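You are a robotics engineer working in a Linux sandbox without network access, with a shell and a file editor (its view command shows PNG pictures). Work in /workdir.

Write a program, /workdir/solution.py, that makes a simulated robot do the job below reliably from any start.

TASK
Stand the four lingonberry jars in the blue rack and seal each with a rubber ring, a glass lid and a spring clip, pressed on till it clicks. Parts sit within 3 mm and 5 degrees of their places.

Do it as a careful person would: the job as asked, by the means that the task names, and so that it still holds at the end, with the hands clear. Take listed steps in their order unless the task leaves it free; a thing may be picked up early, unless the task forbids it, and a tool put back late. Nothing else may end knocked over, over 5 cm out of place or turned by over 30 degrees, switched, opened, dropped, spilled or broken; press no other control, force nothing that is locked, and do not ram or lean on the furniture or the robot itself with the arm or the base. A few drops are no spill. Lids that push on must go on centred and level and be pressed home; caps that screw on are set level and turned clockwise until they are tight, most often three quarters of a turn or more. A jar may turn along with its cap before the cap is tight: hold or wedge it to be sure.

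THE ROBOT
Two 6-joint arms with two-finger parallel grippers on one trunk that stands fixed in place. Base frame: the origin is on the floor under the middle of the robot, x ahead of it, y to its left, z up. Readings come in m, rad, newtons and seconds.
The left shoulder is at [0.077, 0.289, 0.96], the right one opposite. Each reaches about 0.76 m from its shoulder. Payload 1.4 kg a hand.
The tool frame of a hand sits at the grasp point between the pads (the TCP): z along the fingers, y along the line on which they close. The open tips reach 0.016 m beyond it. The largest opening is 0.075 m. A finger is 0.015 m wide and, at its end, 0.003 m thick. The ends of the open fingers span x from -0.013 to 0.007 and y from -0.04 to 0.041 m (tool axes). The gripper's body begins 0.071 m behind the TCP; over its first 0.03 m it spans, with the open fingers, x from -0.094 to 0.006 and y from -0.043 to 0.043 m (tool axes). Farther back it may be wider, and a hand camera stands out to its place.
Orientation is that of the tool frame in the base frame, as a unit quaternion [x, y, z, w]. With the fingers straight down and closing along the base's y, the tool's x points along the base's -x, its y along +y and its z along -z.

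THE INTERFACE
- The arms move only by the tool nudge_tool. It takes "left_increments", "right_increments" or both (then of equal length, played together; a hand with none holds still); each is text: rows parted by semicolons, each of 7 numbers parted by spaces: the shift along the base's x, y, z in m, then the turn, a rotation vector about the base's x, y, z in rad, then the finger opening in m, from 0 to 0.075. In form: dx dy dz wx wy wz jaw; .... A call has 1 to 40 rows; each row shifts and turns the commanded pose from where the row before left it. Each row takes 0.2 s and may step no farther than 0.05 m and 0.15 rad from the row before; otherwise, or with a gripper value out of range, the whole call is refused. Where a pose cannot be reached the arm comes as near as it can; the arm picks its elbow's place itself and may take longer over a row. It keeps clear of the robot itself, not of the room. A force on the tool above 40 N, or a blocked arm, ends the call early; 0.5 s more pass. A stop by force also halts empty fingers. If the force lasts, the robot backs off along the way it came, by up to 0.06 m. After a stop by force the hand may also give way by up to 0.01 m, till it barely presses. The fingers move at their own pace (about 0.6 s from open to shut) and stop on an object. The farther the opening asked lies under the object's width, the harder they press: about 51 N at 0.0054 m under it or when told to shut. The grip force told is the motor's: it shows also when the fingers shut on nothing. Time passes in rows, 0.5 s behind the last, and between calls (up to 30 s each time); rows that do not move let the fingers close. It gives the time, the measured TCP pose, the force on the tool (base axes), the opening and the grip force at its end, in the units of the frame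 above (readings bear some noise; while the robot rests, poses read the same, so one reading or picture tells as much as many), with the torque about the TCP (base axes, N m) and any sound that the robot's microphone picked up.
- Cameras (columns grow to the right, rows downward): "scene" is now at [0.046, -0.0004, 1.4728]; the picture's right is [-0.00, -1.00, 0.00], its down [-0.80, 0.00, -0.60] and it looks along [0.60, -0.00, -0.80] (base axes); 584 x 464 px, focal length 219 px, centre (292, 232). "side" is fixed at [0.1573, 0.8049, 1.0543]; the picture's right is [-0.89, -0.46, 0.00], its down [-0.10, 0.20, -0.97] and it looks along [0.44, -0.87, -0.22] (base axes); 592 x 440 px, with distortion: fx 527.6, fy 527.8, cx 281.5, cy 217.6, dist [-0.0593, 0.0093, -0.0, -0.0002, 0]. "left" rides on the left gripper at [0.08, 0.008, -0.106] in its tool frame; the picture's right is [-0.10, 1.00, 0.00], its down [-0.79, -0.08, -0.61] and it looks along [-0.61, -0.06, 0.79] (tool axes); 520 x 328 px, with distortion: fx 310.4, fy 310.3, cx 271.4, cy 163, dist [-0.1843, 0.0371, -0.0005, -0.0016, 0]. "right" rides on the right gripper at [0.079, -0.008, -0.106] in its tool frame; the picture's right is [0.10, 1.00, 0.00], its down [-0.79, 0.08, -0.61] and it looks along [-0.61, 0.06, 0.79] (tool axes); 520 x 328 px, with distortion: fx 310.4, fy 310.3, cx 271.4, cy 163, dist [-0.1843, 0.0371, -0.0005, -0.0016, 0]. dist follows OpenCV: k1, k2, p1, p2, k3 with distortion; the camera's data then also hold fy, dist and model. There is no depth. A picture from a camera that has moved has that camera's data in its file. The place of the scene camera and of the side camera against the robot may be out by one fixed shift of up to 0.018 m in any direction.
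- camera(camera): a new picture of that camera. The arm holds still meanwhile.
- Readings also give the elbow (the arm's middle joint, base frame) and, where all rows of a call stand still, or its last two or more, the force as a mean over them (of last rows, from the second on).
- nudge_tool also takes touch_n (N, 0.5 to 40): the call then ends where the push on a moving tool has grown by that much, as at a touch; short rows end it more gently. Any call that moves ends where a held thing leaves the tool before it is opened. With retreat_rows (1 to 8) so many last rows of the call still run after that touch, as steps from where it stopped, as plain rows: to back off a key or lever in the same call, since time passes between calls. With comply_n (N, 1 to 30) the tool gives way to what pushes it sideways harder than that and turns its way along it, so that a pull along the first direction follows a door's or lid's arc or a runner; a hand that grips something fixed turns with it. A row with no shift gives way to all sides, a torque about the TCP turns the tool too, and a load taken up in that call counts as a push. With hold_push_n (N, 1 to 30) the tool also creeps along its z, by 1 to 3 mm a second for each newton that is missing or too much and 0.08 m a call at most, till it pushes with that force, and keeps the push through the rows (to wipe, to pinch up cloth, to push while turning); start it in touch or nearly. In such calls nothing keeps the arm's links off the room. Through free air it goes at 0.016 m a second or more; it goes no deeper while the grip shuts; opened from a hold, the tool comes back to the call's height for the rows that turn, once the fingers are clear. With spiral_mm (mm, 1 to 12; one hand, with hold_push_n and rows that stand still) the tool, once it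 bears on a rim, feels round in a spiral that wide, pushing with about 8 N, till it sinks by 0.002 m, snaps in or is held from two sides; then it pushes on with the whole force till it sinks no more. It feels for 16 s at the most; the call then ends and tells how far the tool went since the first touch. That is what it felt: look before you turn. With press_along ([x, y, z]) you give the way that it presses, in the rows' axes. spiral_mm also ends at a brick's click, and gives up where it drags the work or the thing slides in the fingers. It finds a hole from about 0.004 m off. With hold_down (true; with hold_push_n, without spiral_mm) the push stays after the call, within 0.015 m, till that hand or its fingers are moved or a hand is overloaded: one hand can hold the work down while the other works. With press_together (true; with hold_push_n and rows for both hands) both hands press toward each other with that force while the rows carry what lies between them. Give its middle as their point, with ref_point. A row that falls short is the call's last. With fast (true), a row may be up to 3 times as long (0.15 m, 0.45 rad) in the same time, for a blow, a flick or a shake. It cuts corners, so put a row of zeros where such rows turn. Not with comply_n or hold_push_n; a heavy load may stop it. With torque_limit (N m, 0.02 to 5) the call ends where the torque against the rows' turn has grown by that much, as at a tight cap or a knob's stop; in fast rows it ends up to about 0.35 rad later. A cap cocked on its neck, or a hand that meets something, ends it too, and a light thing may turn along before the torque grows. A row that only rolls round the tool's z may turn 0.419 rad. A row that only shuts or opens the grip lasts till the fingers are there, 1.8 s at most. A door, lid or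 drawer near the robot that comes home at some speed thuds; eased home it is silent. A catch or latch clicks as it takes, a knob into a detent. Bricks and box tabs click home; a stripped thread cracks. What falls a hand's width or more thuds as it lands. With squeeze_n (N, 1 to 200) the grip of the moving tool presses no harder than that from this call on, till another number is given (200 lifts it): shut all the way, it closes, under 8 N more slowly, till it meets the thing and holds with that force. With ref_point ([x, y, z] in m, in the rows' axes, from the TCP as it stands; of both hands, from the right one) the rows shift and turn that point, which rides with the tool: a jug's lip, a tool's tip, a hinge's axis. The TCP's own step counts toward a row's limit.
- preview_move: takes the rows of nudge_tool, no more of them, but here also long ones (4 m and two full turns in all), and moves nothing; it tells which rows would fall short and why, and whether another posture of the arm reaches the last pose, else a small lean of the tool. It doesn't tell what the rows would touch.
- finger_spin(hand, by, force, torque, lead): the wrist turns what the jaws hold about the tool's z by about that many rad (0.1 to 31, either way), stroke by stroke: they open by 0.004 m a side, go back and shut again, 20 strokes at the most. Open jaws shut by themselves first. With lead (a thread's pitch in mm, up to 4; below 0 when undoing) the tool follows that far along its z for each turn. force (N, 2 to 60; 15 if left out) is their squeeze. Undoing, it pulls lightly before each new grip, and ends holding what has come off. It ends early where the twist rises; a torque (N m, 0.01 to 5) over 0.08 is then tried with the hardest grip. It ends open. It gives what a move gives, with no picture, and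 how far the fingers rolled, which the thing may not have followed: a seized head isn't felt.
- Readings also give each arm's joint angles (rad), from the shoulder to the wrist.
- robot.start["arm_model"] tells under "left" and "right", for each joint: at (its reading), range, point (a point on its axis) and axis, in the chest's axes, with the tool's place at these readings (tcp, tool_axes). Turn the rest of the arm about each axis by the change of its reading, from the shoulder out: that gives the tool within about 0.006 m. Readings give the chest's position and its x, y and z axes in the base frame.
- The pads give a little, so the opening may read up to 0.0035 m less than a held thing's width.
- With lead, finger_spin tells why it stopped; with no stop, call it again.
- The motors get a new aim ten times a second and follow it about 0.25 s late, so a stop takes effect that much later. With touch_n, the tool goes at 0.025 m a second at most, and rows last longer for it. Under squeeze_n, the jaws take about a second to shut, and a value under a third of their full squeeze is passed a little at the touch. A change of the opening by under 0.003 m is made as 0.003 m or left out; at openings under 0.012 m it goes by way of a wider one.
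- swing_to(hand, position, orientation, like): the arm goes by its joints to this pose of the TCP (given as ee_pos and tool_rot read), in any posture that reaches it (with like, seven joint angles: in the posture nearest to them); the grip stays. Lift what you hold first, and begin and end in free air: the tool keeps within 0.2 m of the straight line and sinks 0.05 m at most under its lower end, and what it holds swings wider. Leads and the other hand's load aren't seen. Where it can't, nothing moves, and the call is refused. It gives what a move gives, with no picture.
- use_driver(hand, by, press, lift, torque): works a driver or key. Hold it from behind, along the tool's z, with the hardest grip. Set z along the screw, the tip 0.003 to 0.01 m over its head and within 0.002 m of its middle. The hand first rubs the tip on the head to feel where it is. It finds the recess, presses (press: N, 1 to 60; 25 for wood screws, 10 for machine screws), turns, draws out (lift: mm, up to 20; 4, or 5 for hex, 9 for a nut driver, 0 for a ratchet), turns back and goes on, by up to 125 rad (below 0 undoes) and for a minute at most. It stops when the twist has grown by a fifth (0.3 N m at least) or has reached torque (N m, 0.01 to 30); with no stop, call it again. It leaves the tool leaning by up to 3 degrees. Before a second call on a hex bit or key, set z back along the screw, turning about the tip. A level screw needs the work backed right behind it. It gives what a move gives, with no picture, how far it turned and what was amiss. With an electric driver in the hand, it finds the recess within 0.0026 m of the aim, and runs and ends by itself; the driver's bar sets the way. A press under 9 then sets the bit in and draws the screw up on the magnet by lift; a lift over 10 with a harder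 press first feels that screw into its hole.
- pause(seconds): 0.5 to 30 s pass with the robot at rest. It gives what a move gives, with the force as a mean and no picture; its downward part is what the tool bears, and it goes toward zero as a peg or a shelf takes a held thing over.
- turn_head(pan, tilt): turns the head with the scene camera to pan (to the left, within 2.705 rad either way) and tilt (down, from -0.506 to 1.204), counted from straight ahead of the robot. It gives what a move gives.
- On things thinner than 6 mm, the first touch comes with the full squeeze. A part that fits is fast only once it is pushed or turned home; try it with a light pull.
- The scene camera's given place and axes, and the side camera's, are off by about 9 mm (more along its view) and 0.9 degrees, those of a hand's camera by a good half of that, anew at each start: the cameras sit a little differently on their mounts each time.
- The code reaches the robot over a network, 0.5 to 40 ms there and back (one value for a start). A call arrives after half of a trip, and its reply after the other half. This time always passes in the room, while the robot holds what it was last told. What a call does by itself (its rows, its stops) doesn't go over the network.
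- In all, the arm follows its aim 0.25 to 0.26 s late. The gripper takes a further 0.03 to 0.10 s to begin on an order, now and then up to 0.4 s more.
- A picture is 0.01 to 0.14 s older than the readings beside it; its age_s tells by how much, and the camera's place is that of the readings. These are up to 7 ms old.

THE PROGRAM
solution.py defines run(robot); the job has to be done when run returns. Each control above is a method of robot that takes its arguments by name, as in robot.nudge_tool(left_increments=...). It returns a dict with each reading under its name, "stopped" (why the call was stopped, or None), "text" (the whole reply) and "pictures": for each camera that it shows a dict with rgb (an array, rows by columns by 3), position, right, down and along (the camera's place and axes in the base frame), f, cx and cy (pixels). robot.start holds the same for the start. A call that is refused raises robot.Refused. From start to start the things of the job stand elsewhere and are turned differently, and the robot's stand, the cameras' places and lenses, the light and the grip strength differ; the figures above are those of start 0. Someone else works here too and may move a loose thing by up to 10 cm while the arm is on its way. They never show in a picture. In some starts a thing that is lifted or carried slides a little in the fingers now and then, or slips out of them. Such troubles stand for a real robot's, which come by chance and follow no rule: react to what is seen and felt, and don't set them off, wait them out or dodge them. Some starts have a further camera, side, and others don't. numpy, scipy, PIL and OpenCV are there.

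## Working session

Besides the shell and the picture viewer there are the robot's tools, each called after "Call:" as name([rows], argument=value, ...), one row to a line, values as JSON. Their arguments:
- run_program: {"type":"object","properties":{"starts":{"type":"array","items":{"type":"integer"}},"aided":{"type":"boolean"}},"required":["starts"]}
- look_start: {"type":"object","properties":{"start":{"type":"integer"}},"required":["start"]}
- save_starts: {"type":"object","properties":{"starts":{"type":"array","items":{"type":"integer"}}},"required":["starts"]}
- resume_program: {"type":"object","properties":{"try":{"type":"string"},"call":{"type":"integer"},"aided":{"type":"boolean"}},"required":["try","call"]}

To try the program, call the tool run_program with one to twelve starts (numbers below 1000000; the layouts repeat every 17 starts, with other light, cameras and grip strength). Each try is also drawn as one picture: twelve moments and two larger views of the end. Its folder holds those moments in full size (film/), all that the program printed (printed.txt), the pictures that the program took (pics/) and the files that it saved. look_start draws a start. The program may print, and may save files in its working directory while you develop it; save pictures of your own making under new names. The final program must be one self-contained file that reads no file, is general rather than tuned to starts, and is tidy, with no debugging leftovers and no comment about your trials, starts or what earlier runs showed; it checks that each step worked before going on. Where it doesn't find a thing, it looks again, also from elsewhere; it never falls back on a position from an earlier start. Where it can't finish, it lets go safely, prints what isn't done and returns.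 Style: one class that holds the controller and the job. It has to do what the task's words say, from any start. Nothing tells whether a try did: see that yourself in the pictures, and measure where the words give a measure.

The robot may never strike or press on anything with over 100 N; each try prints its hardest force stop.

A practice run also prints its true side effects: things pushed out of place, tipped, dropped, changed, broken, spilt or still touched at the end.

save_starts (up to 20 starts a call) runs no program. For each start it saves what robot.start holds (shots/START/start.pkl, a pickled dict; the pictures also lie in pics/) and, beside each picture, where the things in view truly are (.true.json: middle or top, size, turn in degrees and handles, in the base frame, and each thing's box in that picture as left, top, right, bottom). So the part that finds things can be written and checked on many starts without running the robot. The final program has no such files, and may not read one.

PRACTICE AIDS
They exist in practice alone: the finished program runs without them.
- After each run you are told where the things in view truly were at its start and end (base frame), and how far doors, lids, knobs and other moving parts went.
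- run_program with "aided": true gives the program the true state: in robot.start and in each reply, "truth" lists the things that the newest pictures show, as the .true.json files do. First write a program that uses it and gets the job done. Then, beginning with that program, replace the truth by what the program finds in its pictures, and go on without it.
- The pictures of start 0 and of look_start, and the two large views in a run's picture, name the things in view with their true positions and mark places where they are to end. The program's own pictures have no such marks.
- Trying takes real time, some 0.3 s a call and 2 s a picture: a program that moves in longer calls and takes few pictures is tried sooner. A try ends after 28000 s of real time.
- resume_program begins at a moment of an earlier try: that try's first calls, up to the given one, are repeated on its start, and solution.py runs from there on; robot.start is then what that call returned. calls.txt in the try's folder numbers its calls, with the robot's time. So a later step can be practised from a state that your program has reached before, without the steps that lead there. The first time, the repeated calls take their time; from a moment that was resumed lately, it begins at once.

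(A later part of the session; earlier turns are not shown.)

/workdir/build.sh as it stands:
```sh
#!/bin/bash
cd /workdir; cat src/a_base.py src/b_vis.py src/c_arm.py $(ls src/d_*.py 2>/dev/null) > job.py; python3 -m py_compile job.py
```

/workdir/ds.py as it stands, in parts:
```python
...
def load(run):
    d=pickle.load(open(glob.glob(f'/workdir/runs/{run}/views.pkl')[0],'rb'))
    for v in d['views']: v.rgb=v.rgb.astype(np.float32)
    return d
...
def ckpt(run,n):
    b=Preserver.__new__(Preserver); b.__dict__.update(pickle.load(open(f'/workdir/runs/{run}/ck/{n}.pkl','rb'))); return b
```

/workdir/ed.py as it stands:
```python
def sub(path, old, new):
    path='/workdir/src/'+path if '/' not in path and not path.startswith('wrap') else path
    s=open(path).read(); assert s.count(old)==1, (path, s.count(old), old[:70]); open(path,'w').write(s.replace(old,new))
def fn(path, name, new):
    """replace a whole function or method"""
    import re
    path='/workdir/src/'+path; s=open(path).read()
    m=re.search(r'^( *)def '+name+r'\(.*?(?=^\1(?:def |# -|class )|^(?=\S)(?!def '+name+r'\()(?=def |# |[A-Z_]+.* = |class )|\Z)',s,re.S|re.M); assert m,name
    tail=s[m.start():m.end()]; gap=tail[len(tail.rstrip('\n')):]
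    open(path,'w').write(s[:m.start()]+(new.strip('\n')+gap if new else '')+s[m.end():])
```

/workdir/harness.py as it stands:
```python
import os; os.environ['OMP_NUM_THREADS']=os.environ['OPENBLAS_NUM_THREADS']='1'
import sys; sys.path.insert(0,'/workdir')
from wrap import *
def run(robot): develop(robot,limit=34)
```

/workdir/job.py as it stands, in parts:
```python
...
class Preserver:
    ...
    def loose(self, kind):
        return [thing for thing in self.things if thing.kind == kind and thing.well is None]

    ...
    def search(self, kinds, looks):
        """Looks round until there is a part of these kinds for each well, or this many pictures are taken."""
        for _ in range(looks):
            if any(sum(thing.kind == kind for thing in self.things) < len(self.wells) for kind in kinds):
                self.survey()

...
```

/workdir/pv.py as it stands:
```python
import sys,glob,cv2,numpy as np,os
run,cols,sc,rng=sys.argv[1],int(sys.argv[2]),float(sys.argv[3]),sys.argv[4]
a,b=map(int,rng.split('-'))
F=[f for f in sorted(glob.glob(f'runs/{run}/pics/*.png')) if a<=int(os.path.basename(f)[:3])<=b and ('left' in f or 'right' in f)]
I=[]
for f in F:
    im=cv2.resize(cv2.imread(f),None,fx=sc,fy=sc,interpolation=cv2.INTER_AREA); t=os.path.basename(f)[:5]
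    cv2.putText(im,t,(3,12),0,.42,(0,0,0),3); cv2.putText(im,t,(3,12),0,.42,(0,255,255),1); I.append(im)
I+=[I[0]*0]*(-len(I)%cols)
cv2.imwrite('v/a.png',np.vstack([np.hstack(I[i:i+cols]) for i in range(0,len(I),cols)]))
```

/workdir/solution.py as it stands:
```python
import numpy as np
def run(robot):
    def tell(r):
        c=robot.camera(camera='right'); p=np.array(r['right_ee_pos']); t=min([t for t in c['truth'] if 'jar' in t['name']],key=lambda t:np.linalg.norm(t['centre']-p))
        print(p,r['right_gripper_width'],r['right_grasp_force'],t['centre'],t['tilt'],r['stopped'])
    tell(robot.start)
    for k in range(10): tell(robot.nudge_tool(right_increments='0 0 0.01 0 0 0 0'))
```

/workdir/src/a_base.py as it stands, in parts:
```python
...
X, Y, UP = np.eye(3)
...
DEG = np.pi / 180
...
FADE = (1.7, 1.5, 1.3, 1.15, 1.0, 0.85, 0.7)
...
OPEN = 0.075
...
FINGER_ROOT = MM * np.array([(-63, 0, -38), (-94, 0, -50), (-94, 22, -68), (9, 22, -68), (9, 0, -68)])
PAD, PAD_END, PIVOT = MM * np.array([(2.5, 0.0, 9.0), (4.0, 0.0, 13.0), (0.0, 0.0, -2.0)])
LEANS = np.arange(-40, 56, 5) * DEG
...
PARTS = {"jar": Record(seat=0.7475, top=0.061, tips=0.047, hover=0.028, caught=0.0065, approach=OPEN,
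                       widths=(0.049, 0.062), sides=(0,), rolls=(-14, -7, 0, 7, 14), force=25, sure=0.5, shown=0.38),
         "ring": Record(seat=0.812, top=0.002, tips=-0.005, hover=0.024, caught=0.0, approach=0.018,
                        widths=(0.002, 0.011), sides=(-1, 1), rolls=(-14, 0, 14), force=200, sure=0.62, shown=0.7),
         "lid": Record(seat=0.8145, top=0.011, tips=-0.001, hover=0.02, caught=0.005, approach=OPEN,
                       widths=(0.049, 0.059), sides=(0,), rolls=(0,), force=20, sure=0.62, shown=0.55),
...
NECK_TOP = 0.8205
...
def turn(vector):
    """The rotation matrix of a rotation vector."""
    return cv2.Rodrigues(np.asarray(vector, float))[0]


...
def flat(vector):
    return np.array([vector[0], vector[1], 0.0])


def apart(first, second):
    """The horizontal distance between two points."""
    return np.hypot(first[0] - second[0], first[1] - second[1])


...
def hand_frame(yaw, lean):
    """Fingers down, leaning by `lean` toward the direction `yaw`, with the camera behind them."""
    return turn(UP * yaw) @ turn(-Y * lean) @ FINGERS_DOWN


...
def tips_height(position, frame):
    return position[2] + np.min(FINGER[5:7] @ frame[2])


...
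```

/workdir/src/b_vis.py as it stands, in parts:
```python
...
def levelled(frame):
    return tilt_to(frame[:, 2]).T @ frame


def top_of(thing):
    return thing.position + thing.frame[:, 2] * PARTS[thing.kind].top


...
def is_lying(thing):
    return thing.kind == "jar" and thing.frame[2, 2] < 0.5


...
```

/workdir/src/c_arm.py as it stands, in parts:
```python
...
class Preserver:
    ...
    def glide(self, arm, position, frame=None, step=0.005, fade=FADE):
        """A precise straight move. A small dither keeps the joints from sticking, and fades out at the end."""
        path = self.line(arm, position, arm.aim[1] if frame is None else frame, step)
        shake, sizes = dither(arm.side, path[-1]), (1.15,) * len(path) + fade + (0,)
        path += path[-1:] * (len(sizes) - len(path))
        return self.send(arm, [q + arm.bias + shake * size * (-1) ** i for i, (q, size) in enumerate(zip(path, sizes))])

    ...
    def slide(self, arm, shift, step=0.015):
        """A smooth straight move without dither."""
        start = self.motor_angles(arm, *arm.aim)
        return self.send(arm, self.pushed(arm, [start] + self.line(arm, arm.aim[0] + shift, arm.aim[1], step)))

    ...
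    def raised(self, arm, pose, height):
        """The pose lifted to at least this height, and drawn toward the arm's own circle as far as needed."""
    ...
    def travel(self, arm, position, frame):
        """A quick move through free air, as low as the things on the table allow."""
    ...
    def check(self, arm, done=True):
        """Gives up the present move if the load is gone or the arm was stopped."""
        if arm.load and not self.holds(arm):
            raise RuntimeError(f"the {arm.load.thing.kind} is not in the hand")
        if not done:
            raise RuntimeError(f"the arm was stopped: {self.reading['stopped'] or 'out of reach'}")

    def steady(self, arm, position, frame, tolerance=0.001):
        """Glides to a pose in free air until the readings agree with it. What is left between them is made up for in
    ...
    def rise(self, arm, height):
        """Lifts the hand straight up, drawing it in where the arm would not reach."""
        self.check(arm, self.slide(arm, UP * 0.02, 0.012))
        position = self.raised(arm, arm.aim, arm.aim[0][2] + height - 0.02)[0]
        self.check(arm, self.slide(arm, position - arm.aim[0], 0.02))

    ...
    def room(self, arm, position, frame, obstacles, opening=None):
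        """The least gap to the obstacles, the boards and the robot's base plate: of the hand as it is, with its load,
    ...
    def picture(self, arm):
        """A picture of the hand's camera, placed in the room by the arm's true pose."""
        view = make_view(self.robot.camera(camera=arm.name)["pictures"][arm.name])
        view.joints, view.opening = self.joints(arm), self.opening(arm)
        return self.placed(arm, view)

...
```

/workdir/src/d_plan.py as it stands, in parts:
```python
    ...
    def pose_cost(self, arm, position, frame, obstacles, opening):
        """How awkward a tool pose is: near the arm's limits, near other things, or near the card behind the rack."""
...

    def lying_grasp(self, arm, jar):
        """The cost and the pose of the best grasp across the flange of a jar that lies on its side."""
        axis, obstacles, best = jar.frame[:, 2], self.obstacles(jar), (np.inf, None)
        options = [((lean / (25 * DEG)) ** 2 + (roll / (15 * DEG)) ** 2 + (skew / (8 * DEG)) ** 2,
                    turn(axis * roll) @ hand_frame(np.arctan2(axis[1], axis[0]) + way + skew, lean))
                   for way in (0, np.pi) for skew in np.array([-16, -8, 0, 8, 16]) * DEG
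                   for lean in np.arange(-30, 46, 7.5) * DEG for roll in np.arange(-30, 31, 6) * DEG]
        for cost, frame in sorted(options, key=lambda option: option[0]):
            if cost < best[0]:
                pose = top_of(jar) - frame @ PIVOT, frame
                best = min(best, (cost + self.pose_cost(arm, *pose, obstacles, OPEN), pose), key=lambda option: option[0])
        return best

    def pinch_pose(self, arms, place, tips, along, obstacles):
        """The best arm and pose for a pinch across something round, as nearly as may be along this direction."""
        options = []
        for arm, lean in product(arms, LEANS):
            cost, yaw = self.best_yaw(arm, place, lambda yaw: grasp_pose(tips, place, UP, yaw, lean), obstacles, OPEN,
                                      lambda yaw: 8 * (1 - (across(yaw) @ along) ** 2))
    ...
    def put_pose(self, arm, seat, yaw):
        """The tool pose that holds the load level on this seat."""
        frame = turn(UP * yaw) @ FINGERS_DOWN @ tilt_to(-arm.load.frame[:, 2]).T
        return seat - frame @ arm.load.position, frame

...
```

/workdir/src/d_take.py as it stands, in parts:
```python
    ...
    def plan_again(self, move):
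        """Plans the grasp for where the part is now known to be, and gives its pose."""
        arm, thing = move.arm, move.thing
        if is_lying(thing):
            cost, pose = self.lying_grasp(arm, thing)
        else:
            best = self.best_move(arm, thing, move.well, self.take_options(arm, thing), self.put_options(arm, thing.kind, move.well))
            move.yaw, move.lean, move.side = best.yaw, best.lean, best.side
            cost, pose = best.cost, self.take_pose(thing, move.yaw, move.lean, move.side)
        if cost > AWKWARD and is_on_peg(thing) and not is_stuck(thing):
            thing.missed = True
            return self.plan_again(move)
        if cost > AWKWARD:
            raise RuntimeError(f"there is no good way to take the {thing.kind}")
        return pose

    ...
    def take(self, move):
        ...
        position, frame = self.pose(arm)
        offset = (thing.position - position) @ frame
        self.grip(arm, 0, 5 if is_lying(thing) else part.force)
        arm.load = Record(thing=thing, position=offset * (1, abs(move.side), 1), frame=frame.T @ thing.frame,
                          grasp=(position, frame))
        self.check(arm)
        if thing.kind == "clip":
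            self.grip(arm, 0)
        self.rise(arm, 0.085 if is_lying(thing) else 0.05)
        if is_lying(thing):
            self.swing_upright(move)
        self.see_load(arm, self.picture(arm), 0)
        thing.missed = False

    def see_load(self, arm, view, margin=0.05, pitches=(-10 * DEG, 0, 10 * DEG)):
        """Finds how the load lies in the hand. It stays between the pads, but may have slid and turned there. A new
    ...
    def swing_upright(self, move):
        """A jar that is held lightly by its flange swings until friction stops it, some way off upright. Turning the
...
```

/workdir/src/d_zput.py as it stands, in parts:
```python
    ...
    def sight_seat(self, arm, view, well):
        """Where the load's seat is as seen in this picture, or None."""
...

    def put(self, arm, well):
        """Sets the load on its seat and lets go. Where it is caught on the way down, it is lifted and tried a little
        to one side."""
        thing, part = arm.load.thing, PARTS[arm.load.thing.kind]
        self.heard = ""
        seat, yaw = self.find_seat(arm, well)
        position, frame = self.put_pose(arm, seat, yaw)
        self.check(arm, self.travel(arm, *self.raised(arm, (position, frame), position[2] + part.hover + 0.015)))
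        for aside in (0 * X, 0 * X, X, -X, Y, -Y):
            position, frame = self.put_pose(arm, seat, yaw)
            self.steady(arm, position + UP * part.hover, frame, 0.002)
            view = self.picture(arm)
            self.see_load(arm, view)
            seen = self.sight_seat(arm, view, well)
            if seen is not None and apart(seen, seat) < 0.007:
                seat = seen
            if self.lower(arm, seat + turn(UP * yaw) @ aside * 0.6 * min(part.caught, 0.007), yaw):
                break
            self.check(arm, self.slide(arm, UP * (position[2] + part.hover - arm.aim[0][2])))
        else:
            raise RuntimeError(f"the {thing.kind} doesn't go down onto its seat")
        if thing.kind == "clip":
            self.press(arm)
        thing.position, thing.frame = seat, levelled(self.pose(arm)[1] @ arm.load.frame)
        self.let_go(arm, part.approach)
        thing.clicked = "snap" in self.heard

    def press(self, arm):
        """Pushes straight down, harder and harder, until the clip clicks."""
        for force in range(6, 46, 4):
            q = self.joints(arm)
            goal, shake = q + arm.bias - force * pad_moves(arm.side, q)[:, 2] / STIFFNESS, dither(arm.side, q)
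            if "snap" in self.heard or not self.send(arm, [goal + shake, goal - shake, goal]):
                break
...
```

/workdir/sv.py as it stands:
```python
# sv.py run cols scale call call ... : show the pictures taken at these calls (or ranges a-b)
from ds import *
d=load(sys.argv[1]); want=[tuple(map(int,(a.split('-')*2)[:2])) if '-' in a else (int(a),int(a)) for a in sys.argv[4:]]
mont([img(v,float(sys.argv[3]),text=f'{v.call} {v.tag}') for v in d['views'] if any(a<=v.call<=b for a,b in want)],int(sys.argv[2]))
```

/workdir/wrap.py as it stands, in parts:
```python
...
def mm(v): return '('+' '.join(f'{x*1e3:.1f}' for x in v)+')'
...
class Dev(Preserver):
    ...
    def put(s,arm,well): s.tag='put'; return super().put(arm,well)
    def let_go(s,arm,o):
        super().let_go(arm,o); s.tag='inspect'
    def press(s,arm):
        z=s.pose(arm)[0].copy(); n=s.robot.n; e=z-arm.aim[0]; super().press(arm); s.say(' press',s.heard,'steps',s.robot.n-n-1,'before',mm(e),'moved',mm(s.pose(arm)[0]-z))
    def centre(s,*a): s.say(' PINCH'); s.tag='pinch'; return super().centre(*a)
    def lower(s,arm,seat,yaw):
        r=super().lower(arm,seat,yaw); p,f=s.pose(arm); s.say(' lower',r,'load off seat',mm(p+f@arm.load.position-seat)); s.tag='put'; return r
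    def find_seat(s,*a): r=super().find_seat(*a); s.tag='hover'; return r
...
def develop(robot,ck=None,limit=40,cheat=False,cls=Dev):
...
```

View /workdir/v/a.png

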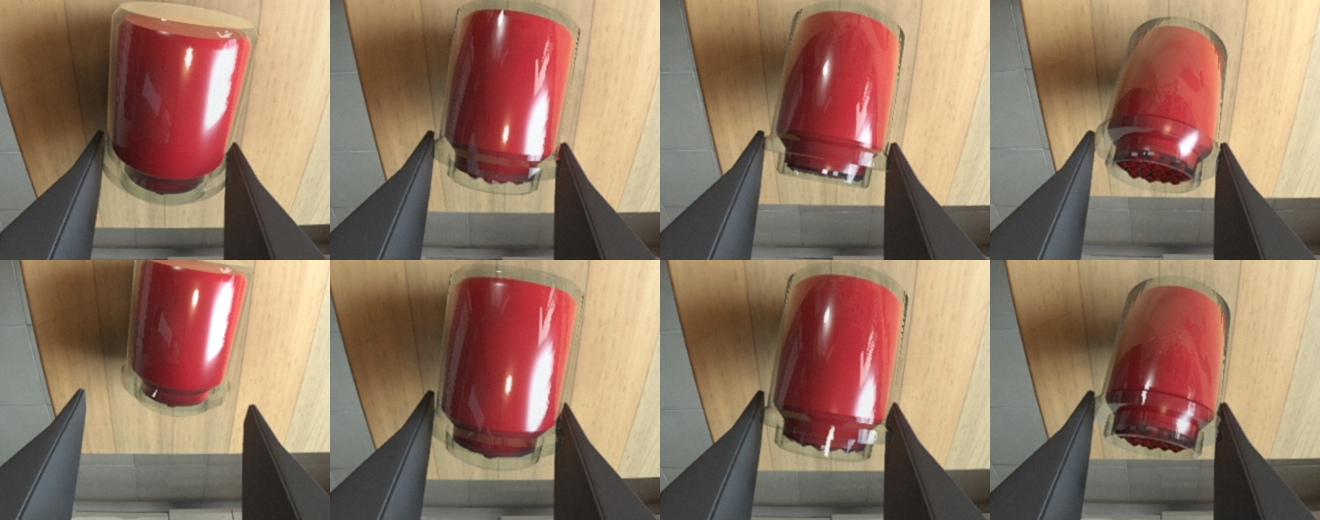

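```bash
cd /workdir && cat > t60.py <<'E'
import glob,re,numpy as np
for run,call in [('046_start10',53),('047_start17',147),('047_start21',113),('047_start35',102),('048_start11',137),('048_start22',68),('051_start33',106),('051_start39',52),('053_start34',87),('053_start38',107),('053_start41',129)]:
    out=[]
    for l in open(f'runs/{run}/out.txt'):
        m=re.match(r'\[(\d+) .* load \((.*?)\) d .*pitch (\S+) roll (\S+) score (\S+)/',l)
        if m and call<int(m[1])<call+20:
            p=np.array(m[2].split(),float); a=float(m[3])*np.pi/180; f=p+61.5*np.array([-np.sin(a),0,-np.cos(a)]); out.append(f'({f[0]:.0f},{f[2]:.0f}) p{float(m[3]):.0f} s{m[5]}')
    print(run,*out[:4],sep='  ')
E
python3 t60.py
```

```text
046_start10  (3,2) p24 s0.61  (3,2) p24 s0.63  (4,2) p24 s0.62  (4,2) p24 s0.46
047_start17  (9,5) p38 s0.46  (3,4) p35 s0.48  (-1,11) p44 s0.44  (-1,10) p43 s0.40
047_start21  (4,8) p36 s0.57  (3,5) p39 s0.55  (3,5) p39 s0.52  (2,6) p40 s0.54
047_start35  (3,11) p10 s0.80  (3,11) p10 s0.81  (3,11) p10 s0.80  (3,11) p10 s0.66
048_start11  (8,7) p12 s0.75  (8,7) p13 s0.75  (8,7) p13 s0.75  (8,7) p13 s0.61
048_start22  (2,3) p38 s0.62  (2,2) p38 s0.60  (2,2) p38 s0.61  (2,2) p38 s0.62
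051_start33  (3,5) p8 s0.78  (3,5) p8 s0.79  (3,6) p8 s0.80  (3,6) p8 s0.59
051_start39  (4,3) p48 s0.77  (4,3) p48 s0.68  (3,3) p46 s0.73  (3,3) p46 s0.68
053_start34  (3,-3) p64 s0.69  (3,-3) p24 s0.68  (4,-6) p22 s0.79  (4,-6) p22 s0.80
053_start38  (4,7) p72 s0.80  (4,8) p38 s0.56  (7,7) p38 s0.62  (5,6) p45 s0.62
053_start41  (5,4) p82 s0.79  (4,8) p10 s0.54  (5,7) p10 s0.60  (17,7) p-2 s0.59
```

```bash
cd /workdir && awk -F'[][ ]' '($2>=445 && $2<=540)' runs/053_start38/out.txt | grep -v "jar (" | cut -c1-150 | head -42; python3 sv.py 053_start38 4 0.62 446-490
```

```text
[445 730s]  EXAMINE lid seated tilt 0.0 0.78 (2.3 0.7 0.3) truth (0.821, 0, '(1.0 0.0)')
[445 730s] === step 12 lid known 1 plan 0.4s left [0.515 0.173 0.733] tilt 19.3 cost 5.4 lean 25 yaw -1 side 0
[448 736s]  seen [0.5132 0.1741 0.7425] tilt 13.4 score 0.85 ([0.518, 0.171, 0.754], 15)
[452 742s]  again (-0.6 0.7 0.0)
[453 745s]  in err (-2.9 -0.5 0.7)
[457 749s]  load (2.8 0.5 14.5) d (-0.4 0.5 -3.1) pitch 25.9 roll -0.7 score 0.78/0.28 w 0.0553
[460 755s]  load (3.1 -0.3 13.7) d (0.3 -0.8 -0.9) pitch 25.0 roll 0.5 score 0.69/0.54 w 0.0553
[465 764s]  load (3.1 -0.3 13.7) d (0.9 -0.4 -1.2) pitch 25.9 roll 1.4 score 0.74/0.72 w 0.0553
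[469 774s]  lower False load off seat (1.9 -3.3 6.2)
[472 777s]  load (3.1 -0.3 13.7) d (1.0 0.3 -1.8) pitch 25.3 roll 0.0 score 0.77/0.76 w 0.0553
[474 782s]  lower False load off seat (2.1 -3.6 5.5)
[479 789s]  load (3.1 -0.3 13.7) d (0.6 -0.3 -0.9) pitch 25.3 roll 0.9 score 0.75/0.71 w 0.0553
[481 794s]  lower False load off seat (0.4 -1.8 5.6)
[484 797s]  load (3.1 -0.3 13.7) d (0.8 -0.1 -1.3) pitch 25.3 roll 0.6 score 0.76/0.77 w 0.0553
[487 804s]  lower False load off seat (1.9 -3.0 5.7)
[490 808s]  load (3.1 -0.3 13.7) d (0.9 0.1 -1.5) pitch 25.3 roll 0.2 score 0.76/0.74 w 0.0553
[494 817s]  lower False load off seat (1.3 -2.6 5.5)
[499 825s]  load (3.7 -0.6 12.6) d (0.6 -0.4 -1.1) pitch 24.4 roll 1.6 score 0.76/0.58 w 0.0553
[503 835s]  lower False load off seat (0.9 0.1 5.5)
[504 836s] TROUBLE the lid doesn't go down onto its seat
[510 849s] === step 13 lid known 1 plan 0.4s left [0.515 0.175 0.743] tilt 0.0 cost 1.6 lean 20 yaw -0 side 0
[513 856s]  seen [0.5154 0.1734 0.744 ] tilt 14.7 score 0.84 ([0.522, 0.169, 0.753], 14)
[515 860s]  again (-1.0 0.0 0.0)
[516 863s]  in err (0.5 -1.4 2.3)
[520 867s]  load (6.8 0.4 18.5) d (-1.0 0.4 0.3) pitch 28.9 roll -0.0 score 0.80/0.69 w 0.0554
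[523 873s]  load (7.5 0.1 16.5) d (0.6 -0.2 -2.1) pitch 27.9 roll 0.3 score 0.66/0.50 w 0.0554
[526 877s]  load (7.5 0.1 16.5) d (0.7 -0.4 -0.8) pitch 28.6 roll 0.6 score 0.75/0.70 w 0.0554
[529 884s]  lower True load off seat (-0.7 -0.6 1.0)
[534 890s]  EXAMINE lid seated tilt 0.0 0.86 (2.7 -2.0 0.0) truth (0.821, 0, '(-1.0 -1.0)')
[534 890s] === step 14 clip known 4 plan 0.9s left [0.358 0.245 0.744] tilt 3.1 cost 0.0 lean 10 yaw -11 side 0
[537 898s]  seen [0.3602 0.2475 0.7499] tilt 0.1 score 0.74 ([0.373, 0.239, 0.772], 0)
[540 903s]  again (0.3 -0.4 0.0)
```

View /workdir/v/a.png

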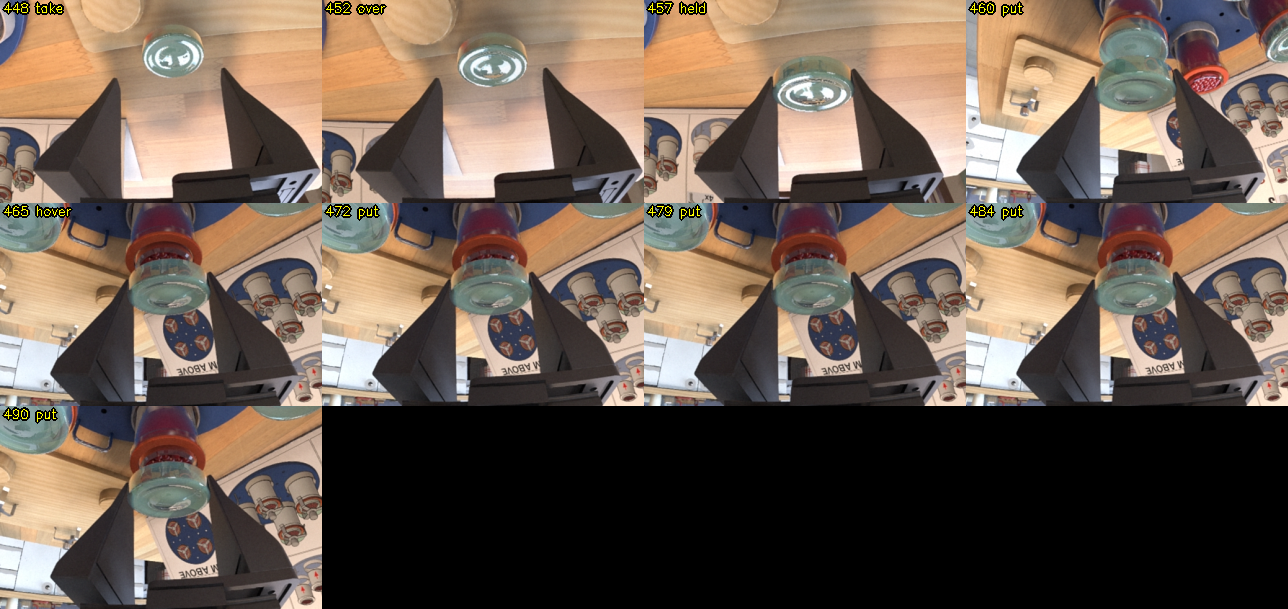

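```bash
cd /workdir && awk -F'[][ ]' '($2>=134 && $2<=196)' runs/053_start43/out.txt | cut -c1-150 | head -42; python3 sv.py 053_start43 4 0.62 140-190
```

```text
[134 235s]  jar ('(-0.7 -0.4 -0.4)', 0.53)
[134 235s]  EXAMINE jar seated tilt 0.0 0.62 (-0.0 -0.0 1.0) truth (0.784, 0, '(0.0 0.0)')
[134 235s] === step 4 jar known 1 plan 0.3s right [ 0.599 -0.533  0.747] tilt 14.1 cost 3.8 lean 45 yaw -23 side 0
[137 241s]  seen [ 0.6124 -0.537   0.7497] tilt 0.1 score 0.55 ([0.635, -0.512, 0.781], 14)
[140 246s]  again (4.9 -1.7 0.0)
[142 251s]  in err (-0.9 0.6 -0.3)
[146 255s]  load (39.0 -3.2 54.9) d (9.6 -3.2 -3.2) pitch 40.9 roll 1.2 score 0.61/0.35 w 0.0568
[149 261s]  load (39.0 -3.2 54.9) d (-0.3 0.2 0.5) pitch 40.8 roll 1.4 score 0.57/0.53 w 0.0568
[149 261s]  rack ('(-1.6 -2.4 0.5)', 0.89, 95)
[154 271s]  load (39.7 -3.7 56.7) d (0.7 -0.5 1.7) pitch 44.0 roll 2.4 score 0.53/0.45 w 0.0568
[154 271s]  rack None
[157 279s]  lower False load off seat (13.1 2.1 7.7)
[160 282s]  load (48.1 -2.7 47.7) d (8.3 1.0 -9.0) pitch 54.3 roll 3.1 score 0.42/0.26 w 0.0570
[160 282s]  rack None
[163 291s]  lower False load off seat (12.9 2.4 7.5)
[166 294s]  load (55.3 -2.1 35.2) d (7.3 0.6 -12.4) pitch 71.1 roll 1.5 score 0.65/0.26 w 0.0570
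[166 294s]  rack None
[169 302s]  lower False load off seat (17.8 5.2 19.9)
[172 306s]  load (61.0 -2.5 30.6) d (5.6 -0.4 -4.6) pitch 73.0 roll 2.4 score 0.37/0.22 w 0.0570
[172 306s]  rack None
[175 314s]  lower True load off seat (10.1 3.2 4.6)
[180 320s]  jar None
[180 320s]  EXAMINE jar missing tilt 0.0 0.55 (-0.0 -0.0 0.5) truth (0.784, 0, '(0.0 0.0)')
[186 331s]  jar ('(2.3 -3.5 -0.6)', 0.69)
[186 331s]  EXAMINE jar seated tilt 0.0 0.55 (1.1 -3.1 0.5) truth (0.784, 0, '(0.0 0.0)')
[186 331s] === step 5 ring known 4 plan 2.5s right [ 0.536 -0.325  0.766] tilt 3.1 cost 0.1 lean 15 yaw -3 side -1
[189 338s]  seen [ 0.5448 -0.324   0.766 ] tilt 0.1 score 0.87 ([0.551, -0.304, 0.767], 0)
[194 350s]  in err (1.6 -0.9 2.6)
[196 356s]  pinch 0.0568 1.5
```

View /workdir/v/a.png

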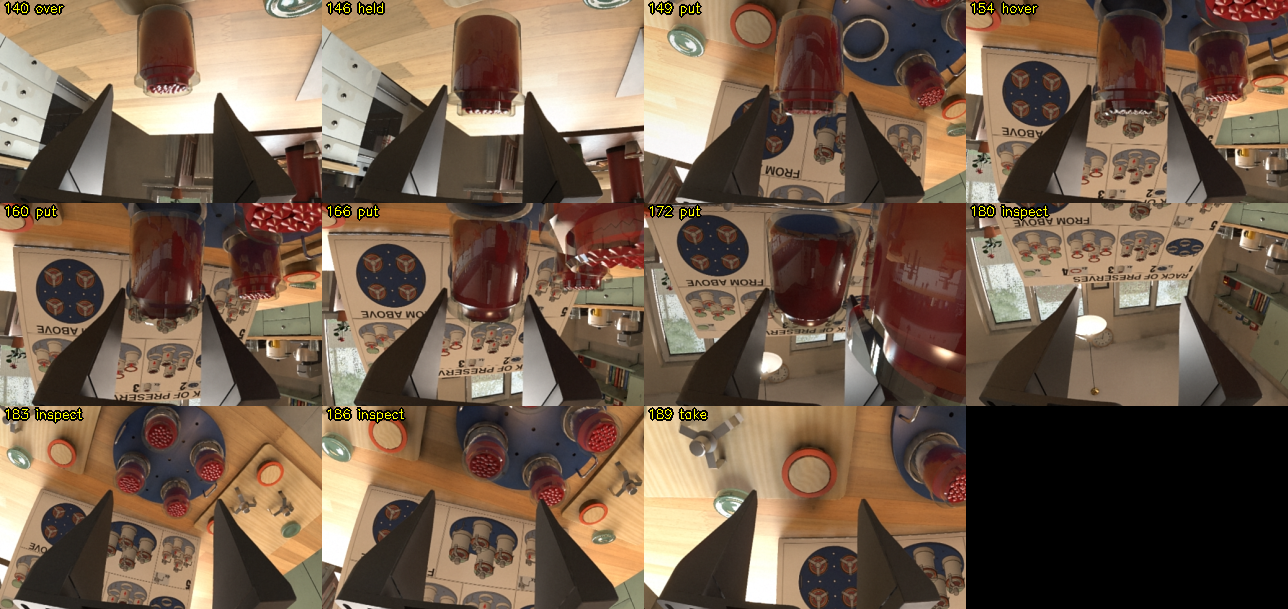

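```bash
cd /workdir && cat > t61.py <<'E'
import glob,re,numpy as np,sys
R={k:[] for k in('jar','lid','clip')}
for f in sorted(sum([glob.glob(f'runs/{g}/out.txt') for g in (sys.argv[1:] or ['04[6-8]_*','05[1-3]_*'])],[])):
    if '050_' in f: continue
    kind=None
    for l in open(f):
        m=re.search(r'=== step \d+ (\w+)',l)
        if m: kind=m[1]; n=0
        m=re.search(r' load \(.*pitch (\S+)',l)
        if m: p=float(m[1])
        m=re.search(r'\[(\d+) .*lower (\w+) load off seat \((.*)\)',l)
        if m and kind in R: n+=1; R[kind].append((p,m[2]=='True',n,*map(float,m[3].split()),f[5:16],m[1]))
for k in R:
    print(k)
    for lo,hi in((-60,5),(5,15),(15,22),(22,30),(30,38),(38,90)):
        S=[r for r in R[k] if lo<=r[0]<hi and r[2]==1]
        T=np.array([r[3:6] for r in S if r[1]]).reshape(-1,3)
        if S: print(f'  pitch {lo}..{hi} n {len(S)} ok {len(T)} lateral {np.hypot(T[:,0],T[:,1]).mean():.1f} z {T[:,2].mean():.1f}+-{T[:,2].std():.1f} max {T[:,2].max(initial=-99):.1f} bad',[(r[3:6],r[6][4:]) for r in S if not r[1]])
E
python3 t61.py
```

```text
jar
  pitch -60..5 n 16 ok 16 lateral 1.8 z 0.1+-0.5 max 1.1 bad []
  pitch 5..15 n 30 ok 28 lateral 0.9 z 0.1+-0.6 max 1.5 bad [((4.9, 3.3, 13.4), 'start21'), ((7.2, 2.6, 12.2), 'start11')]
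  pitch 15..22 n 12 ok 11 lateral 1.1 z -0.1+-1.7 max 2.3 bad [((8.4, -8.5, 13.4), 'start12')]
  pitch 22..30 n 10 ok 9 lateral 2.0 z 0.4+-0.4 max 1.0 bad [((4.8, -5.9, 13.5), 'start26')]
  pitch 30..38 n 5 ok 5 lateral 3.2 z 0.4+-1.2 max 2.1 bad []
  pitch 38..90 n 5 ok 4 lateral 4.6 z 1.6+-1.5 max 4.2 bad [((13.1, 2.1, 7.7), 'start43')]
lid
  pitch -60..5 n 7 ok 7 lateral 1.3 z 0.6+-0.8 max 2.0 bad []
  pitch 5..15 n 31 ok 28 lateral 1.4 z 1.1+-1.0 max 4.3 bad [((2.7, -2.6, 6.0), 'start8/'), ((3.5, -2.8, 6.3), 'start35'), ((3.0, -3.2, 6.2), 'start12')]
  pitch 15..22 n 22 ok 22 lateral 1.5 z 0.5+-0.7 max 2.8 bad []
  pitch 22..30 n 9 ok 7 lateral 1.8 z 1.4+-1.7 max 4.3 bad [((6.9, 6.1, 7.4), 'start38'), ((1.9, -3.3, 6.2), 'start38')]
  pitch 30..38 n 7 ok 7 lateral 2.0 z 0.6+-1.1 max 2.4 bad []
  pitch 38..90 n 2 ok 1 lateral 2.2 z 0.0+-0.0 max 0.0 bad [((5.0, -2.9, 9.1), 'start26')]
clip
  pitch -60..5 n 10 ok 10 lateral 1.2 z 1.0+-2.4 max 5.6 bad []
  pitch 5..15 n 41 ok 41 lateral 1.3 z 0.5+-2.4 max 7.0 bad []
  pitch 15..22 n 19 ok 19 lateral 1.2 z -0.1+-1.9 max 6.7 bad []
  pitch 30..38 n 3 ok 3 lateral 1.6 z 1.3+-1.1 max 2.2 bad []
```

```bash
cd /workdir && cp -r src old/src_ctx8a && python3 - <<'E'
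from ed import *
fn('d_zput.py','lower','''    def lower(self, arm, position, frame, seat):
        """Brings the load down from over its seat, and tells whether it got there. Fingertips that reach below the load
        stop it that much higher. A ring is held just over the jar's neck, where the inner finger would land."""
        part = PARTS[arm.load.thing.kind]
        overhang = max(seat[2] - tips_height(position, frame), 0)
        if arm.load.thing.kind == "ring":
            self.steady(arm, position + UP * (NECK_TOP - part.seat + overhang + 0.002), frame, 0.0007)
            return True
        self.steady(arm, position + UP * (part.hover - 0.008), frame)
        self.check(arm, self.glide(arm, position - UP * 0.005, step=0.004, fade=FADE[-2:]))
        return self.pose(arm)[0][2] - position[2] < max(part.caught, overhang + 0.003)
''')
fn('d_zput.py','put','''    def put(self, arm, well):
        """Sets the load on its seat and lets go. Where it is caught on the way down, it is lifted and tried a little
        to one side."""
        def seated():
            pose = self.put_pose(arm, seat, yaw)
            if self.room(arm, *pose, self.obstacles(*well.stack), part.approach) < -0.004:
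                raise RuntimeError(f"the {thing.kind} has turned too far in the hand")
            return pose

        thing, part = arm.load.thing, PARTS[arm.load.thing.kind]
        self.heard = ""
        seat, yaw = self.find_seat(arm, well)
        position, frame = seated()
        self.check(arm, self.travel(arm, *self.raised(arm, (position, frame), position[2] + part.hover + 0.015)))
        for aside in (0 * X, 0 * X, X, -X, Y, -Y):
            self.steady(arm, position + UP * part.hover, frame, 0.002)
            view = self.picture(arm)
            self.see_load(arm, view)
            seen = self.sight_seat(arm, view, well)
            if seen is not None and apart(seen, seat) < 0.007:
                seat = seen
            position, frame = seated()
            if self.lower(arm, position + turn(UP * yaw) @ aside * 0.6 * min(part.caught, 0.007), frame, seat):
                break
            self.check(arm, self.slide(arm, UP * (position[2] + part.hover - arm.aim[0][2])))
        else:
            raise RuntimeError(f"the {thing.kind} doesn't go down onto its seat")
        if thing.kind == "clip":
            self.press(arm)
        thing.position, thing.frame = seat, levelled(self.pose(arm)[1] @ arm.load.frame)
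        self.let_go(arm, part.approach)
        thing.clicked = "snap" in self.heard
''')
fn('d_plan.py','lying_grasp','''    def lying_grasp(self, arm, jar):
        """The cost and the pose of the best grasp across the flange of a jar that lies on its side. As the jar swings
        up, the flange creeps toward the fingertips and the jar's foot, so it is taken as deep as the table allows."""
        axis, obstacles, best = jar.frame[:, 2], self.obstacles(jar), (np.inf, None)
        options = [((lean / (25 * DEG)) ** 2 + (roll / (15 * DEG)) ** 2 + (skew / (8 * DEG)) ** 2,
                    turn(axis * roll) @ hand_frame(np.arctan2(axis[1], axis[0]) + way + skew, lean))
                   for way in (0, np.pi) for skew in np.array([-16, -8, 0, 8, 16]) * DEG
                   for lean in np.arange(-30, 46, 7.5) * DEG for roll in np.arange(-30, 31, 6) * DEG]
        for cost, frame in sorted(options, key=lambda option: option[0]):
            if cost < best[0]:
                position = top_of(jar) - flat(axis) * 0.004 - frame @ PIVOT
                lowest = tips_height(position, frame) - abs(frame[2, 1]) * OPEN / 2
                shallow = max(top_of(jar)[2] - 0.026 - lowest, 0) / -frame[2, 2]
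                pose = position - frame[:, 2] * shallow, frame
                cost += (shallow / 0.005) ** 2 + self.pose_cost(arm, *pose, obstacles, OPEN)
                best = min(best, (cost, pose), key=lambda option: option[0])
        return best
''')
sub('a_base.py','(0.0, 0.0, -2.0)])','(-2.0, 0.0, -7.0)])')
fn('c_arm.py','rise','''    def rise(self, arm, height, step):
        """Lifts the hand straight up, drawing it in where the arm would not reach."""
        self.check(arm, self.slide(arm, UP * 0.02, min(step, 0.012)))
        position = self.raised(arm, arm.aim, arm.aim[0][2] + height - 0.02)[0]
        self.check(arm, self.slide(arm, position - arm.aim[0], step))
''')
sub('d_take.py','''        self.rise(arm, 0.085 if is_lying(thing) else 0.05)
        if is_lying(thing):
            self.swing_upright(move)
''','''        if is_lying(thing):
            self.rise(arm, 0.08, 0.007)
            self.swing_upright(move)
        else:
            self.rise(arm, 0.05, 0.02)
''')
s=open('wrap.py').read()
s=s.replace("def lower(s,arm,seat,yaw):\n        r=super().lower(arm,seat,yaw)","def lower(s,arm,po,fr,seat):\n        r=super().lower(arm,po,fr,seat)")
open('wrap.py','w').write(s)
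E
./build.sh; cat > t62.py <<'E'
from ds import *
import re
for f in sorted(glob.glob('runs/04[6-8]_*/out.txt')+glob.glob('runs/05[1-3]_*/out.txt')):
    run=f.split('/')[1]
    for l in open(f):
        m=re.match(r'\[(\d+) .*=== step \d+ jar .* (left|right) \[(.*)\] tilt (8\d)',l)
        if m and os.path.exists(f'runs/{run}/ck/{m[1]}.pkl'):
            b=ckpt(run,m[1]); arm=b.arms[m[2]=='right']; p=np.array(m[3].split(),float); jar=min(b.loose('jar'),key=lambda t:apart(t.position,p))
            c,pose=b.lying_grasp(arm,jar)
            if pose is None: print(run,'none'); continue
            po,fr=pose; ax=jar.frame[:,2]
            print(run,m[1],p,f'cost {c:.1f} roll {np.arcsin(fr[2,1])/DEG:.0f} skew {np.arcsin(fr[:,1]@ax)/DEG:.0f} lean {np.arcsin(fr[:,2]@ax)/DEG:.0f} flange',mm((top_of(jar)-po)@fr))
E
python3 t62.py
```

```text
046_start10 47 [ 0.39  -0.575  0.765] cost 0.0 roll 0 skew 0 lean -4 flange (-6.0 0.0 -7.0)
047_start17 140 [0.644 0.33  0.762] cost 4.7 roll 6 skew -8 lean 35 flange (-5.1 -0.6 -1.3)
047_start19 76 [ 0.379 -0.378  0.764] cost 0.0 roll 0 skew -0 lean -3 flange (-6.0 0.0 -7.0)
047_start19 89 [ 0.377 -0.369  0.77 ] cost 0.0 roll 0 skew 0 lean -2 flange (-6.0 0.0 -7.0)
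047_start21 105 [0.53  0.334 0.763] cost 0.9 roll 0 skew 0 lean 21 flange (-5.7 -0.0 -5.5)
047_start35 95 [0.338 0.46  0.768] cost 0.0 roll 0 skew 0 lean -4 flange (-6.0 -0.0 -7.0)
048_start11 131 [0.537 0.337 0.763] cost 7.7 roll 0 skew -16 lean 20 flange (-5.6 -1.1 -5.5)
048_start22 62 [ 0.487 -0.393  0.76 ] cost 1.0 roll 0 skew 0 lean 20 flange (-5.7 0.0 -5.5)
048_start24 120 [0.645 0.439 0.765] cost 6.2 roll 0 skew -0 lean 42 flange (-4.8 -0.0 -4.2)
048_start24 128 [0.644 0.438 0.77 ] cost 5.2 roll 0 skew -0 lean 44 flange (-4.8 0.0 -4.2)
048_start24 142 [0.644 0.437 0.77 ] cost 5.2 roll 0 skew -0 lean 44 flange (-4.8 -0.0 -4.2)
051_start33 98 [ 0.361 -0.53   0.767] cost 0.0 roll 0 skew -0 lean -4 flange (-6.0 -0.0 -7.0)
051_start39 45 [ 0.485 -0.391  0.763] cost 0.9 roll 0 skew -0 lean 20 flange (-5.7 0.0 -5.5)
053_start34 81 [0.647 0.327 0.765] cost 5.5 roll 0 skew -0 lean 42 flange (-4.8 0.0 -4.2)
053_start34 178 [0.411 0.244 0.775] cost 11.6 roll -24 skew -8 lean 4 flange (1.9 -0.5 4.6)
053_start34 192 [0.413 0.241 0.774] cost 16.4 roll -30 skew -8 lean 4 flange (1.9 -0.4 7.9)
053_start37 46 [ 0.251 -0.417  0.765] cost 0.0 roll 0 skew 0 lean -2 flange (-6.0 -0.0 -7.0)
053_start38 99 [0.531 0.337 0.763] cost 0.9 roll 0 skew -0 lean 12 flange (-5.9 0.0 -6.0)
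053_start41 122 [0.652 0.436 0.762] cost 9.0 roll 12 skew 8 lean 41 flange (-4.8 0.5 3.5)
```

```bash
cd /workdir && cat > rs.sh <<'E'
#!/bin/bash
# rs.sh run call limit
sed "s#develop(robot,limit=34)#develop(robot,'/workdir/runs/$1/ck/$2.pkl',limit=$3)#" harness.py > solution.py
E
chmod +x rs.sh; ./rs.sh 053_start34 178 7
```

```text
(no output)
```

Call:
resume_program(try="053_start34", call=178, aided=true)

```text
start 34: the program ran to its end; ended at 348 s after 20 calls; force stops 0; side effects: none; picture: runs/058_start34/film.png
truly, at the start (base frame, m): preserving rack middle [0.513, -0.068, 0.759], turned -87.0 degrees; lingonberry jar middle [0.678, 0.33, 0.768], turned 80.0 degrees; rubber ring middle [0.56, 0.13, 0.767], turned -90.0 degrees; glass lid middle [0.64, 0.208, 0.746], turned -118.0 degrees; lingonberry jar middle [0.636, -0.449, 0.776], turned 135.0 degrees; rubber ring middle [0.551, -0.249, 0.767], turned -87.0 degrees; glass lid middle [0.578, -0.322, 0.756], turned 74.0 degrees; lingonberry jar middle [0.392, 0.347, 0.786], turned -90.0 degrees; rubber ring middle [0.39, 0.13, 0.767], turned -90.0 degrees; glass lid middle [0.475, 0.33, 0.756], turned -90.0 degrees; lingonberry jar middle [0.393, -0.459, 0.786], turned -87.0 degrees; rubber ring middle [0.381, -0.259, 0.767], turned -87.0 degrees; glass lid middle [0.478, -0.454, 0.756], turned -87.0 degrees; spring clip middle [0.468, 0.217, 0.772], turned 122.0 degrees; spring clip middle [0.472, -0.251, 0.772], turned -62.0 degrees; spring clip middle [0.359, 0.205, 0.77], turned -115.0 degrees
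truly, at the end (base frame, m): preserving rack middle [0.513, -0.068, 0.759], turned -87.0 degrees; lingonberry jar middle [0.461, -0.022, 0.784], turned 2.0 degrees; rubber ring middle [0.56, 0.13, 0.767], turned -90.0 degrees; glass lid middle [0.64, 0.208, 0.746], turned -118.0 degrees; lingonberry jar middle [0.561, -0.015, 0.784], turned -178.0 degrees; rubber ring middle [0.551, -0.249, 0.767], turned -87.0 degrees; glass lid middle [0.578, -0.322, 0.756], turned 74.0 degrees; lingonberry jar middle [0.374, 0.251, 0.778], turned -103.0 degrees; rubber ring middle [0.39, 0.13, 0.767], turned -90.0 degrees; glass lid middle [0.475, 0.33, 0.756], turned -90.0 degrees; lingonberry jar middle [0.566, -0.116, 0.784], turned -41.0 degrees; rubber ring middle [0.381, -0.259, 0.767], turned -87.0 degrees; glass lid middle [0.478, -0.454, 0.756], turned -87.0 degrees; spring clip middle [0.634, 0.206, 0.762], turned 104.0 degrees; spring clip middle [0.472, -0.251, 0.772], turned -62.0 degrees; spring clip middle [0.35, 0.189, 0.767], turned -80.0 degrees
```

```bash
cd /workdir && cut -c1-150 runs/058_start34/out.txt | head -24; ./rs.sh 053_start43 134 4
```

```text
[178 314s] === step 7 jar known 1 plan 1.0s left [0.411 0.244 0.775] tilt 86.6 cost 13.1 lean 30 yaw 0 side 0
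[181 317s]  seen [0.4106 0.2433 0.773 ] tilt 85.7 score 0.66 ([0.373, 0.259, 0.778], 87)
[184 320s]  seen [0.4108 0.2433 0.7721] tilt 84.9 score 0.66 ([0.373, 0.259, 0.778], 87)
[188 328s]  again (-1.5 3.1 0.0)
[190 333s]  in err (1.3 -0.4 1.6)
[192 337s]   ! left ['stopped in row 3 (left hand): the held thing left the tool; the commanded pose is now the measured one']
[192 337s] TROUBLE the arm was stopped: stopped in row 3 (left hand): the held thing left the tool; the commanded pose is now the measured one
[198 348s] === step 8 jar known 1 plan 1.0s left [0.401 0.234 0.768] tilt 84.9 cost 33.2 lean 30 yaw 0 side 0
[198 348s] LIMIT
[198 348s] stacks [0, 1, 1, 1]
[198 348s] real 47
```

Call:
resume_program(try="053_start43", call=134, aided=true)

```text
start 43: the program ran to its end; ended at 287 s after 29 calls; force stops 0; side effects: none; picture: runs/059_start43/film.png
truly, at the start (base frame, m): preserving rack middle [0.476, -0.114, 0.759], turned -95.0 degrees; lingonberry jar middle [0.605, 0.291, 0.786], turned 56.0 degrees; rubber ring middle [0.56, 0.07, 0.767], turned -91.0 degrees; glass lid middle [0.616, 0.168, 0.754], turned -19.0 degrees; lingonberry jar middle [0.635, -0.512, 0.781], turned 87.0 degrees; rubber ring middle [0.551, -0.304, 0.767], turned -87.0 degrees; glass lid middle [0.611, -0.396, 0.754], turned -159.0 degrees; lingonberry jar middle [0.351, 0.315, 0.786], turned 25.0 degrees; rubber ring middle [0.39, 0.073, 0.767], turned -91.0 degrees; glass lid middle [0.478, 0.272, 0.756], turned -91.0 degrees; lingonberry jar middle [0.394, -0.514, 0.786], turned -87.0 degrees; rubber ring middle [0.382, -0.314, 0.767], turned -87.0 degrees; glass lid middle [0.479, -0.509, 0.756], turned -87.0 degrees; spring clip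 middle [0.482, 0.072, 0.772], turned -91.0 degrees; spring clip middle [0.524, -0.404, 0.772], turned -87.0 degrees; spring clip middle [0.44, 0.165, 0.772], turned -102.0 degrees
truly, at the end (base frame, m): preserving rack middle [0.476, -0.114, 0.759], turned -95.0 degrees; lingonberry jar middle [0.422, -0.16, 0.784], turned 6.0 degrees; rubber ring middle [0.56, 0.07, 0.767], turned -91.0 degrees; glass lid middle [0.616, 0.168, 0.754], turned -19.0 degrees; lingonberry jar middle [0.52, -0.168, 0.784], turned 128.0 degrees; rubber ring middle [0.551, -0.304, 0.767], turned -87.0 degrees; glass lid middle [0.611, -0.396, 0.754], turned -159.0 degrees; lingonberry jar middle [0.431, -0.06, 0.784], turned -20.0 degrees; rubber ring middle [0.39, 0.073, 0.767], turned -91.0 degrees; glass lid middle [0.478, 0.272, 0.756], turned -91.0 degrees; lingonberry jar middle [0.529, -0.068, 0.784], turned -18.0 degrees; rubber ring middle [0.382, -0.314, 0.767], turned -87.0 degrees; glass lid middle [0.479, -0.509, 0.756], turned -87.0 degrees; spring clip middle [0.482, 0.072, 0.772], turned -91.0 degrees; spring clip middle [0.524, -0.404, 0.772], turned -87.0 degrees; spring clip middle [0.44, 0.165, 0.772], turned -102.0 degrees
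```

```bash
cd /workdir && cut -c1-150 runs/059_start43/out.txt | head -24
```

```text
[134 235s] === step 4 jar known 1 plan 0.3s right [ 0.599 -0.533  0.747] tilt 14.1 cost 3.8 lean 45 yaw -23 side 0
[137 241s]  seen [ 0.6113 -0.5373  0.7497] tilt 0.1 score 0.53 ([0.635, -0.512, 0.781], 14)
[140 246s]  again (8.9 -1.1 0.0)
[142 251s]  in err (-0.4 0.2 3.1)
[146 255s]  load (37.3 -6.8 54.9) d (5.4 -6.8 -5.7) pitch 41.9 roll 6.5 score 0.75/0.32 w 0.0575
[149 260s]  load (37.3 -6.8 54.9) d (0.6 -0.1 -1.6) pitch 43.2 roll 6.8 score 0.56/0.55 w 0.0575
[149 260s]  rack ('(-1.8 -1.9 0.8)', 0.92, 98)
[154 271s]  load (37.3 -6.8 54.9) d (-0.0 -0.1 0.7) pitch 42.5 roll 6.5 score 0.63/0.60 w 0.0575
[154 271s]  rack None
[158 281s]  lower True load off seat (2.6 1.7 3.4)
[163 287s]  jar ('(4.1 4.1 -0.1)', 0.46)
[163 287s]  EXAMINE jar seated tilt 0.0 0.53 (-0.0 -0.0 0.8) truth (0.784, 0, '(0.0 0.0)')
[163 287s] === step 5 ring known 4 plan 2.5s right [ 0.536 -0.325  0.766] tilt 3.1 cost 0.1 lean 15 yaw -3 side -1
[163 287s] LIMIT
[163 287s] stacks [1, 1, 1, 1]
[163 287s] real 68
```

```bash
cd /workdir && cp harness.py solution.py
free -m | head -2; df -h . | tail -1; du -sh runs
```

```text
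               total        used        free      shared  buff/cache   available
Mem:            3984         346        3577          13         292        3638
/dev/vda        252G   20G   62G  25% /
18G	runs
```

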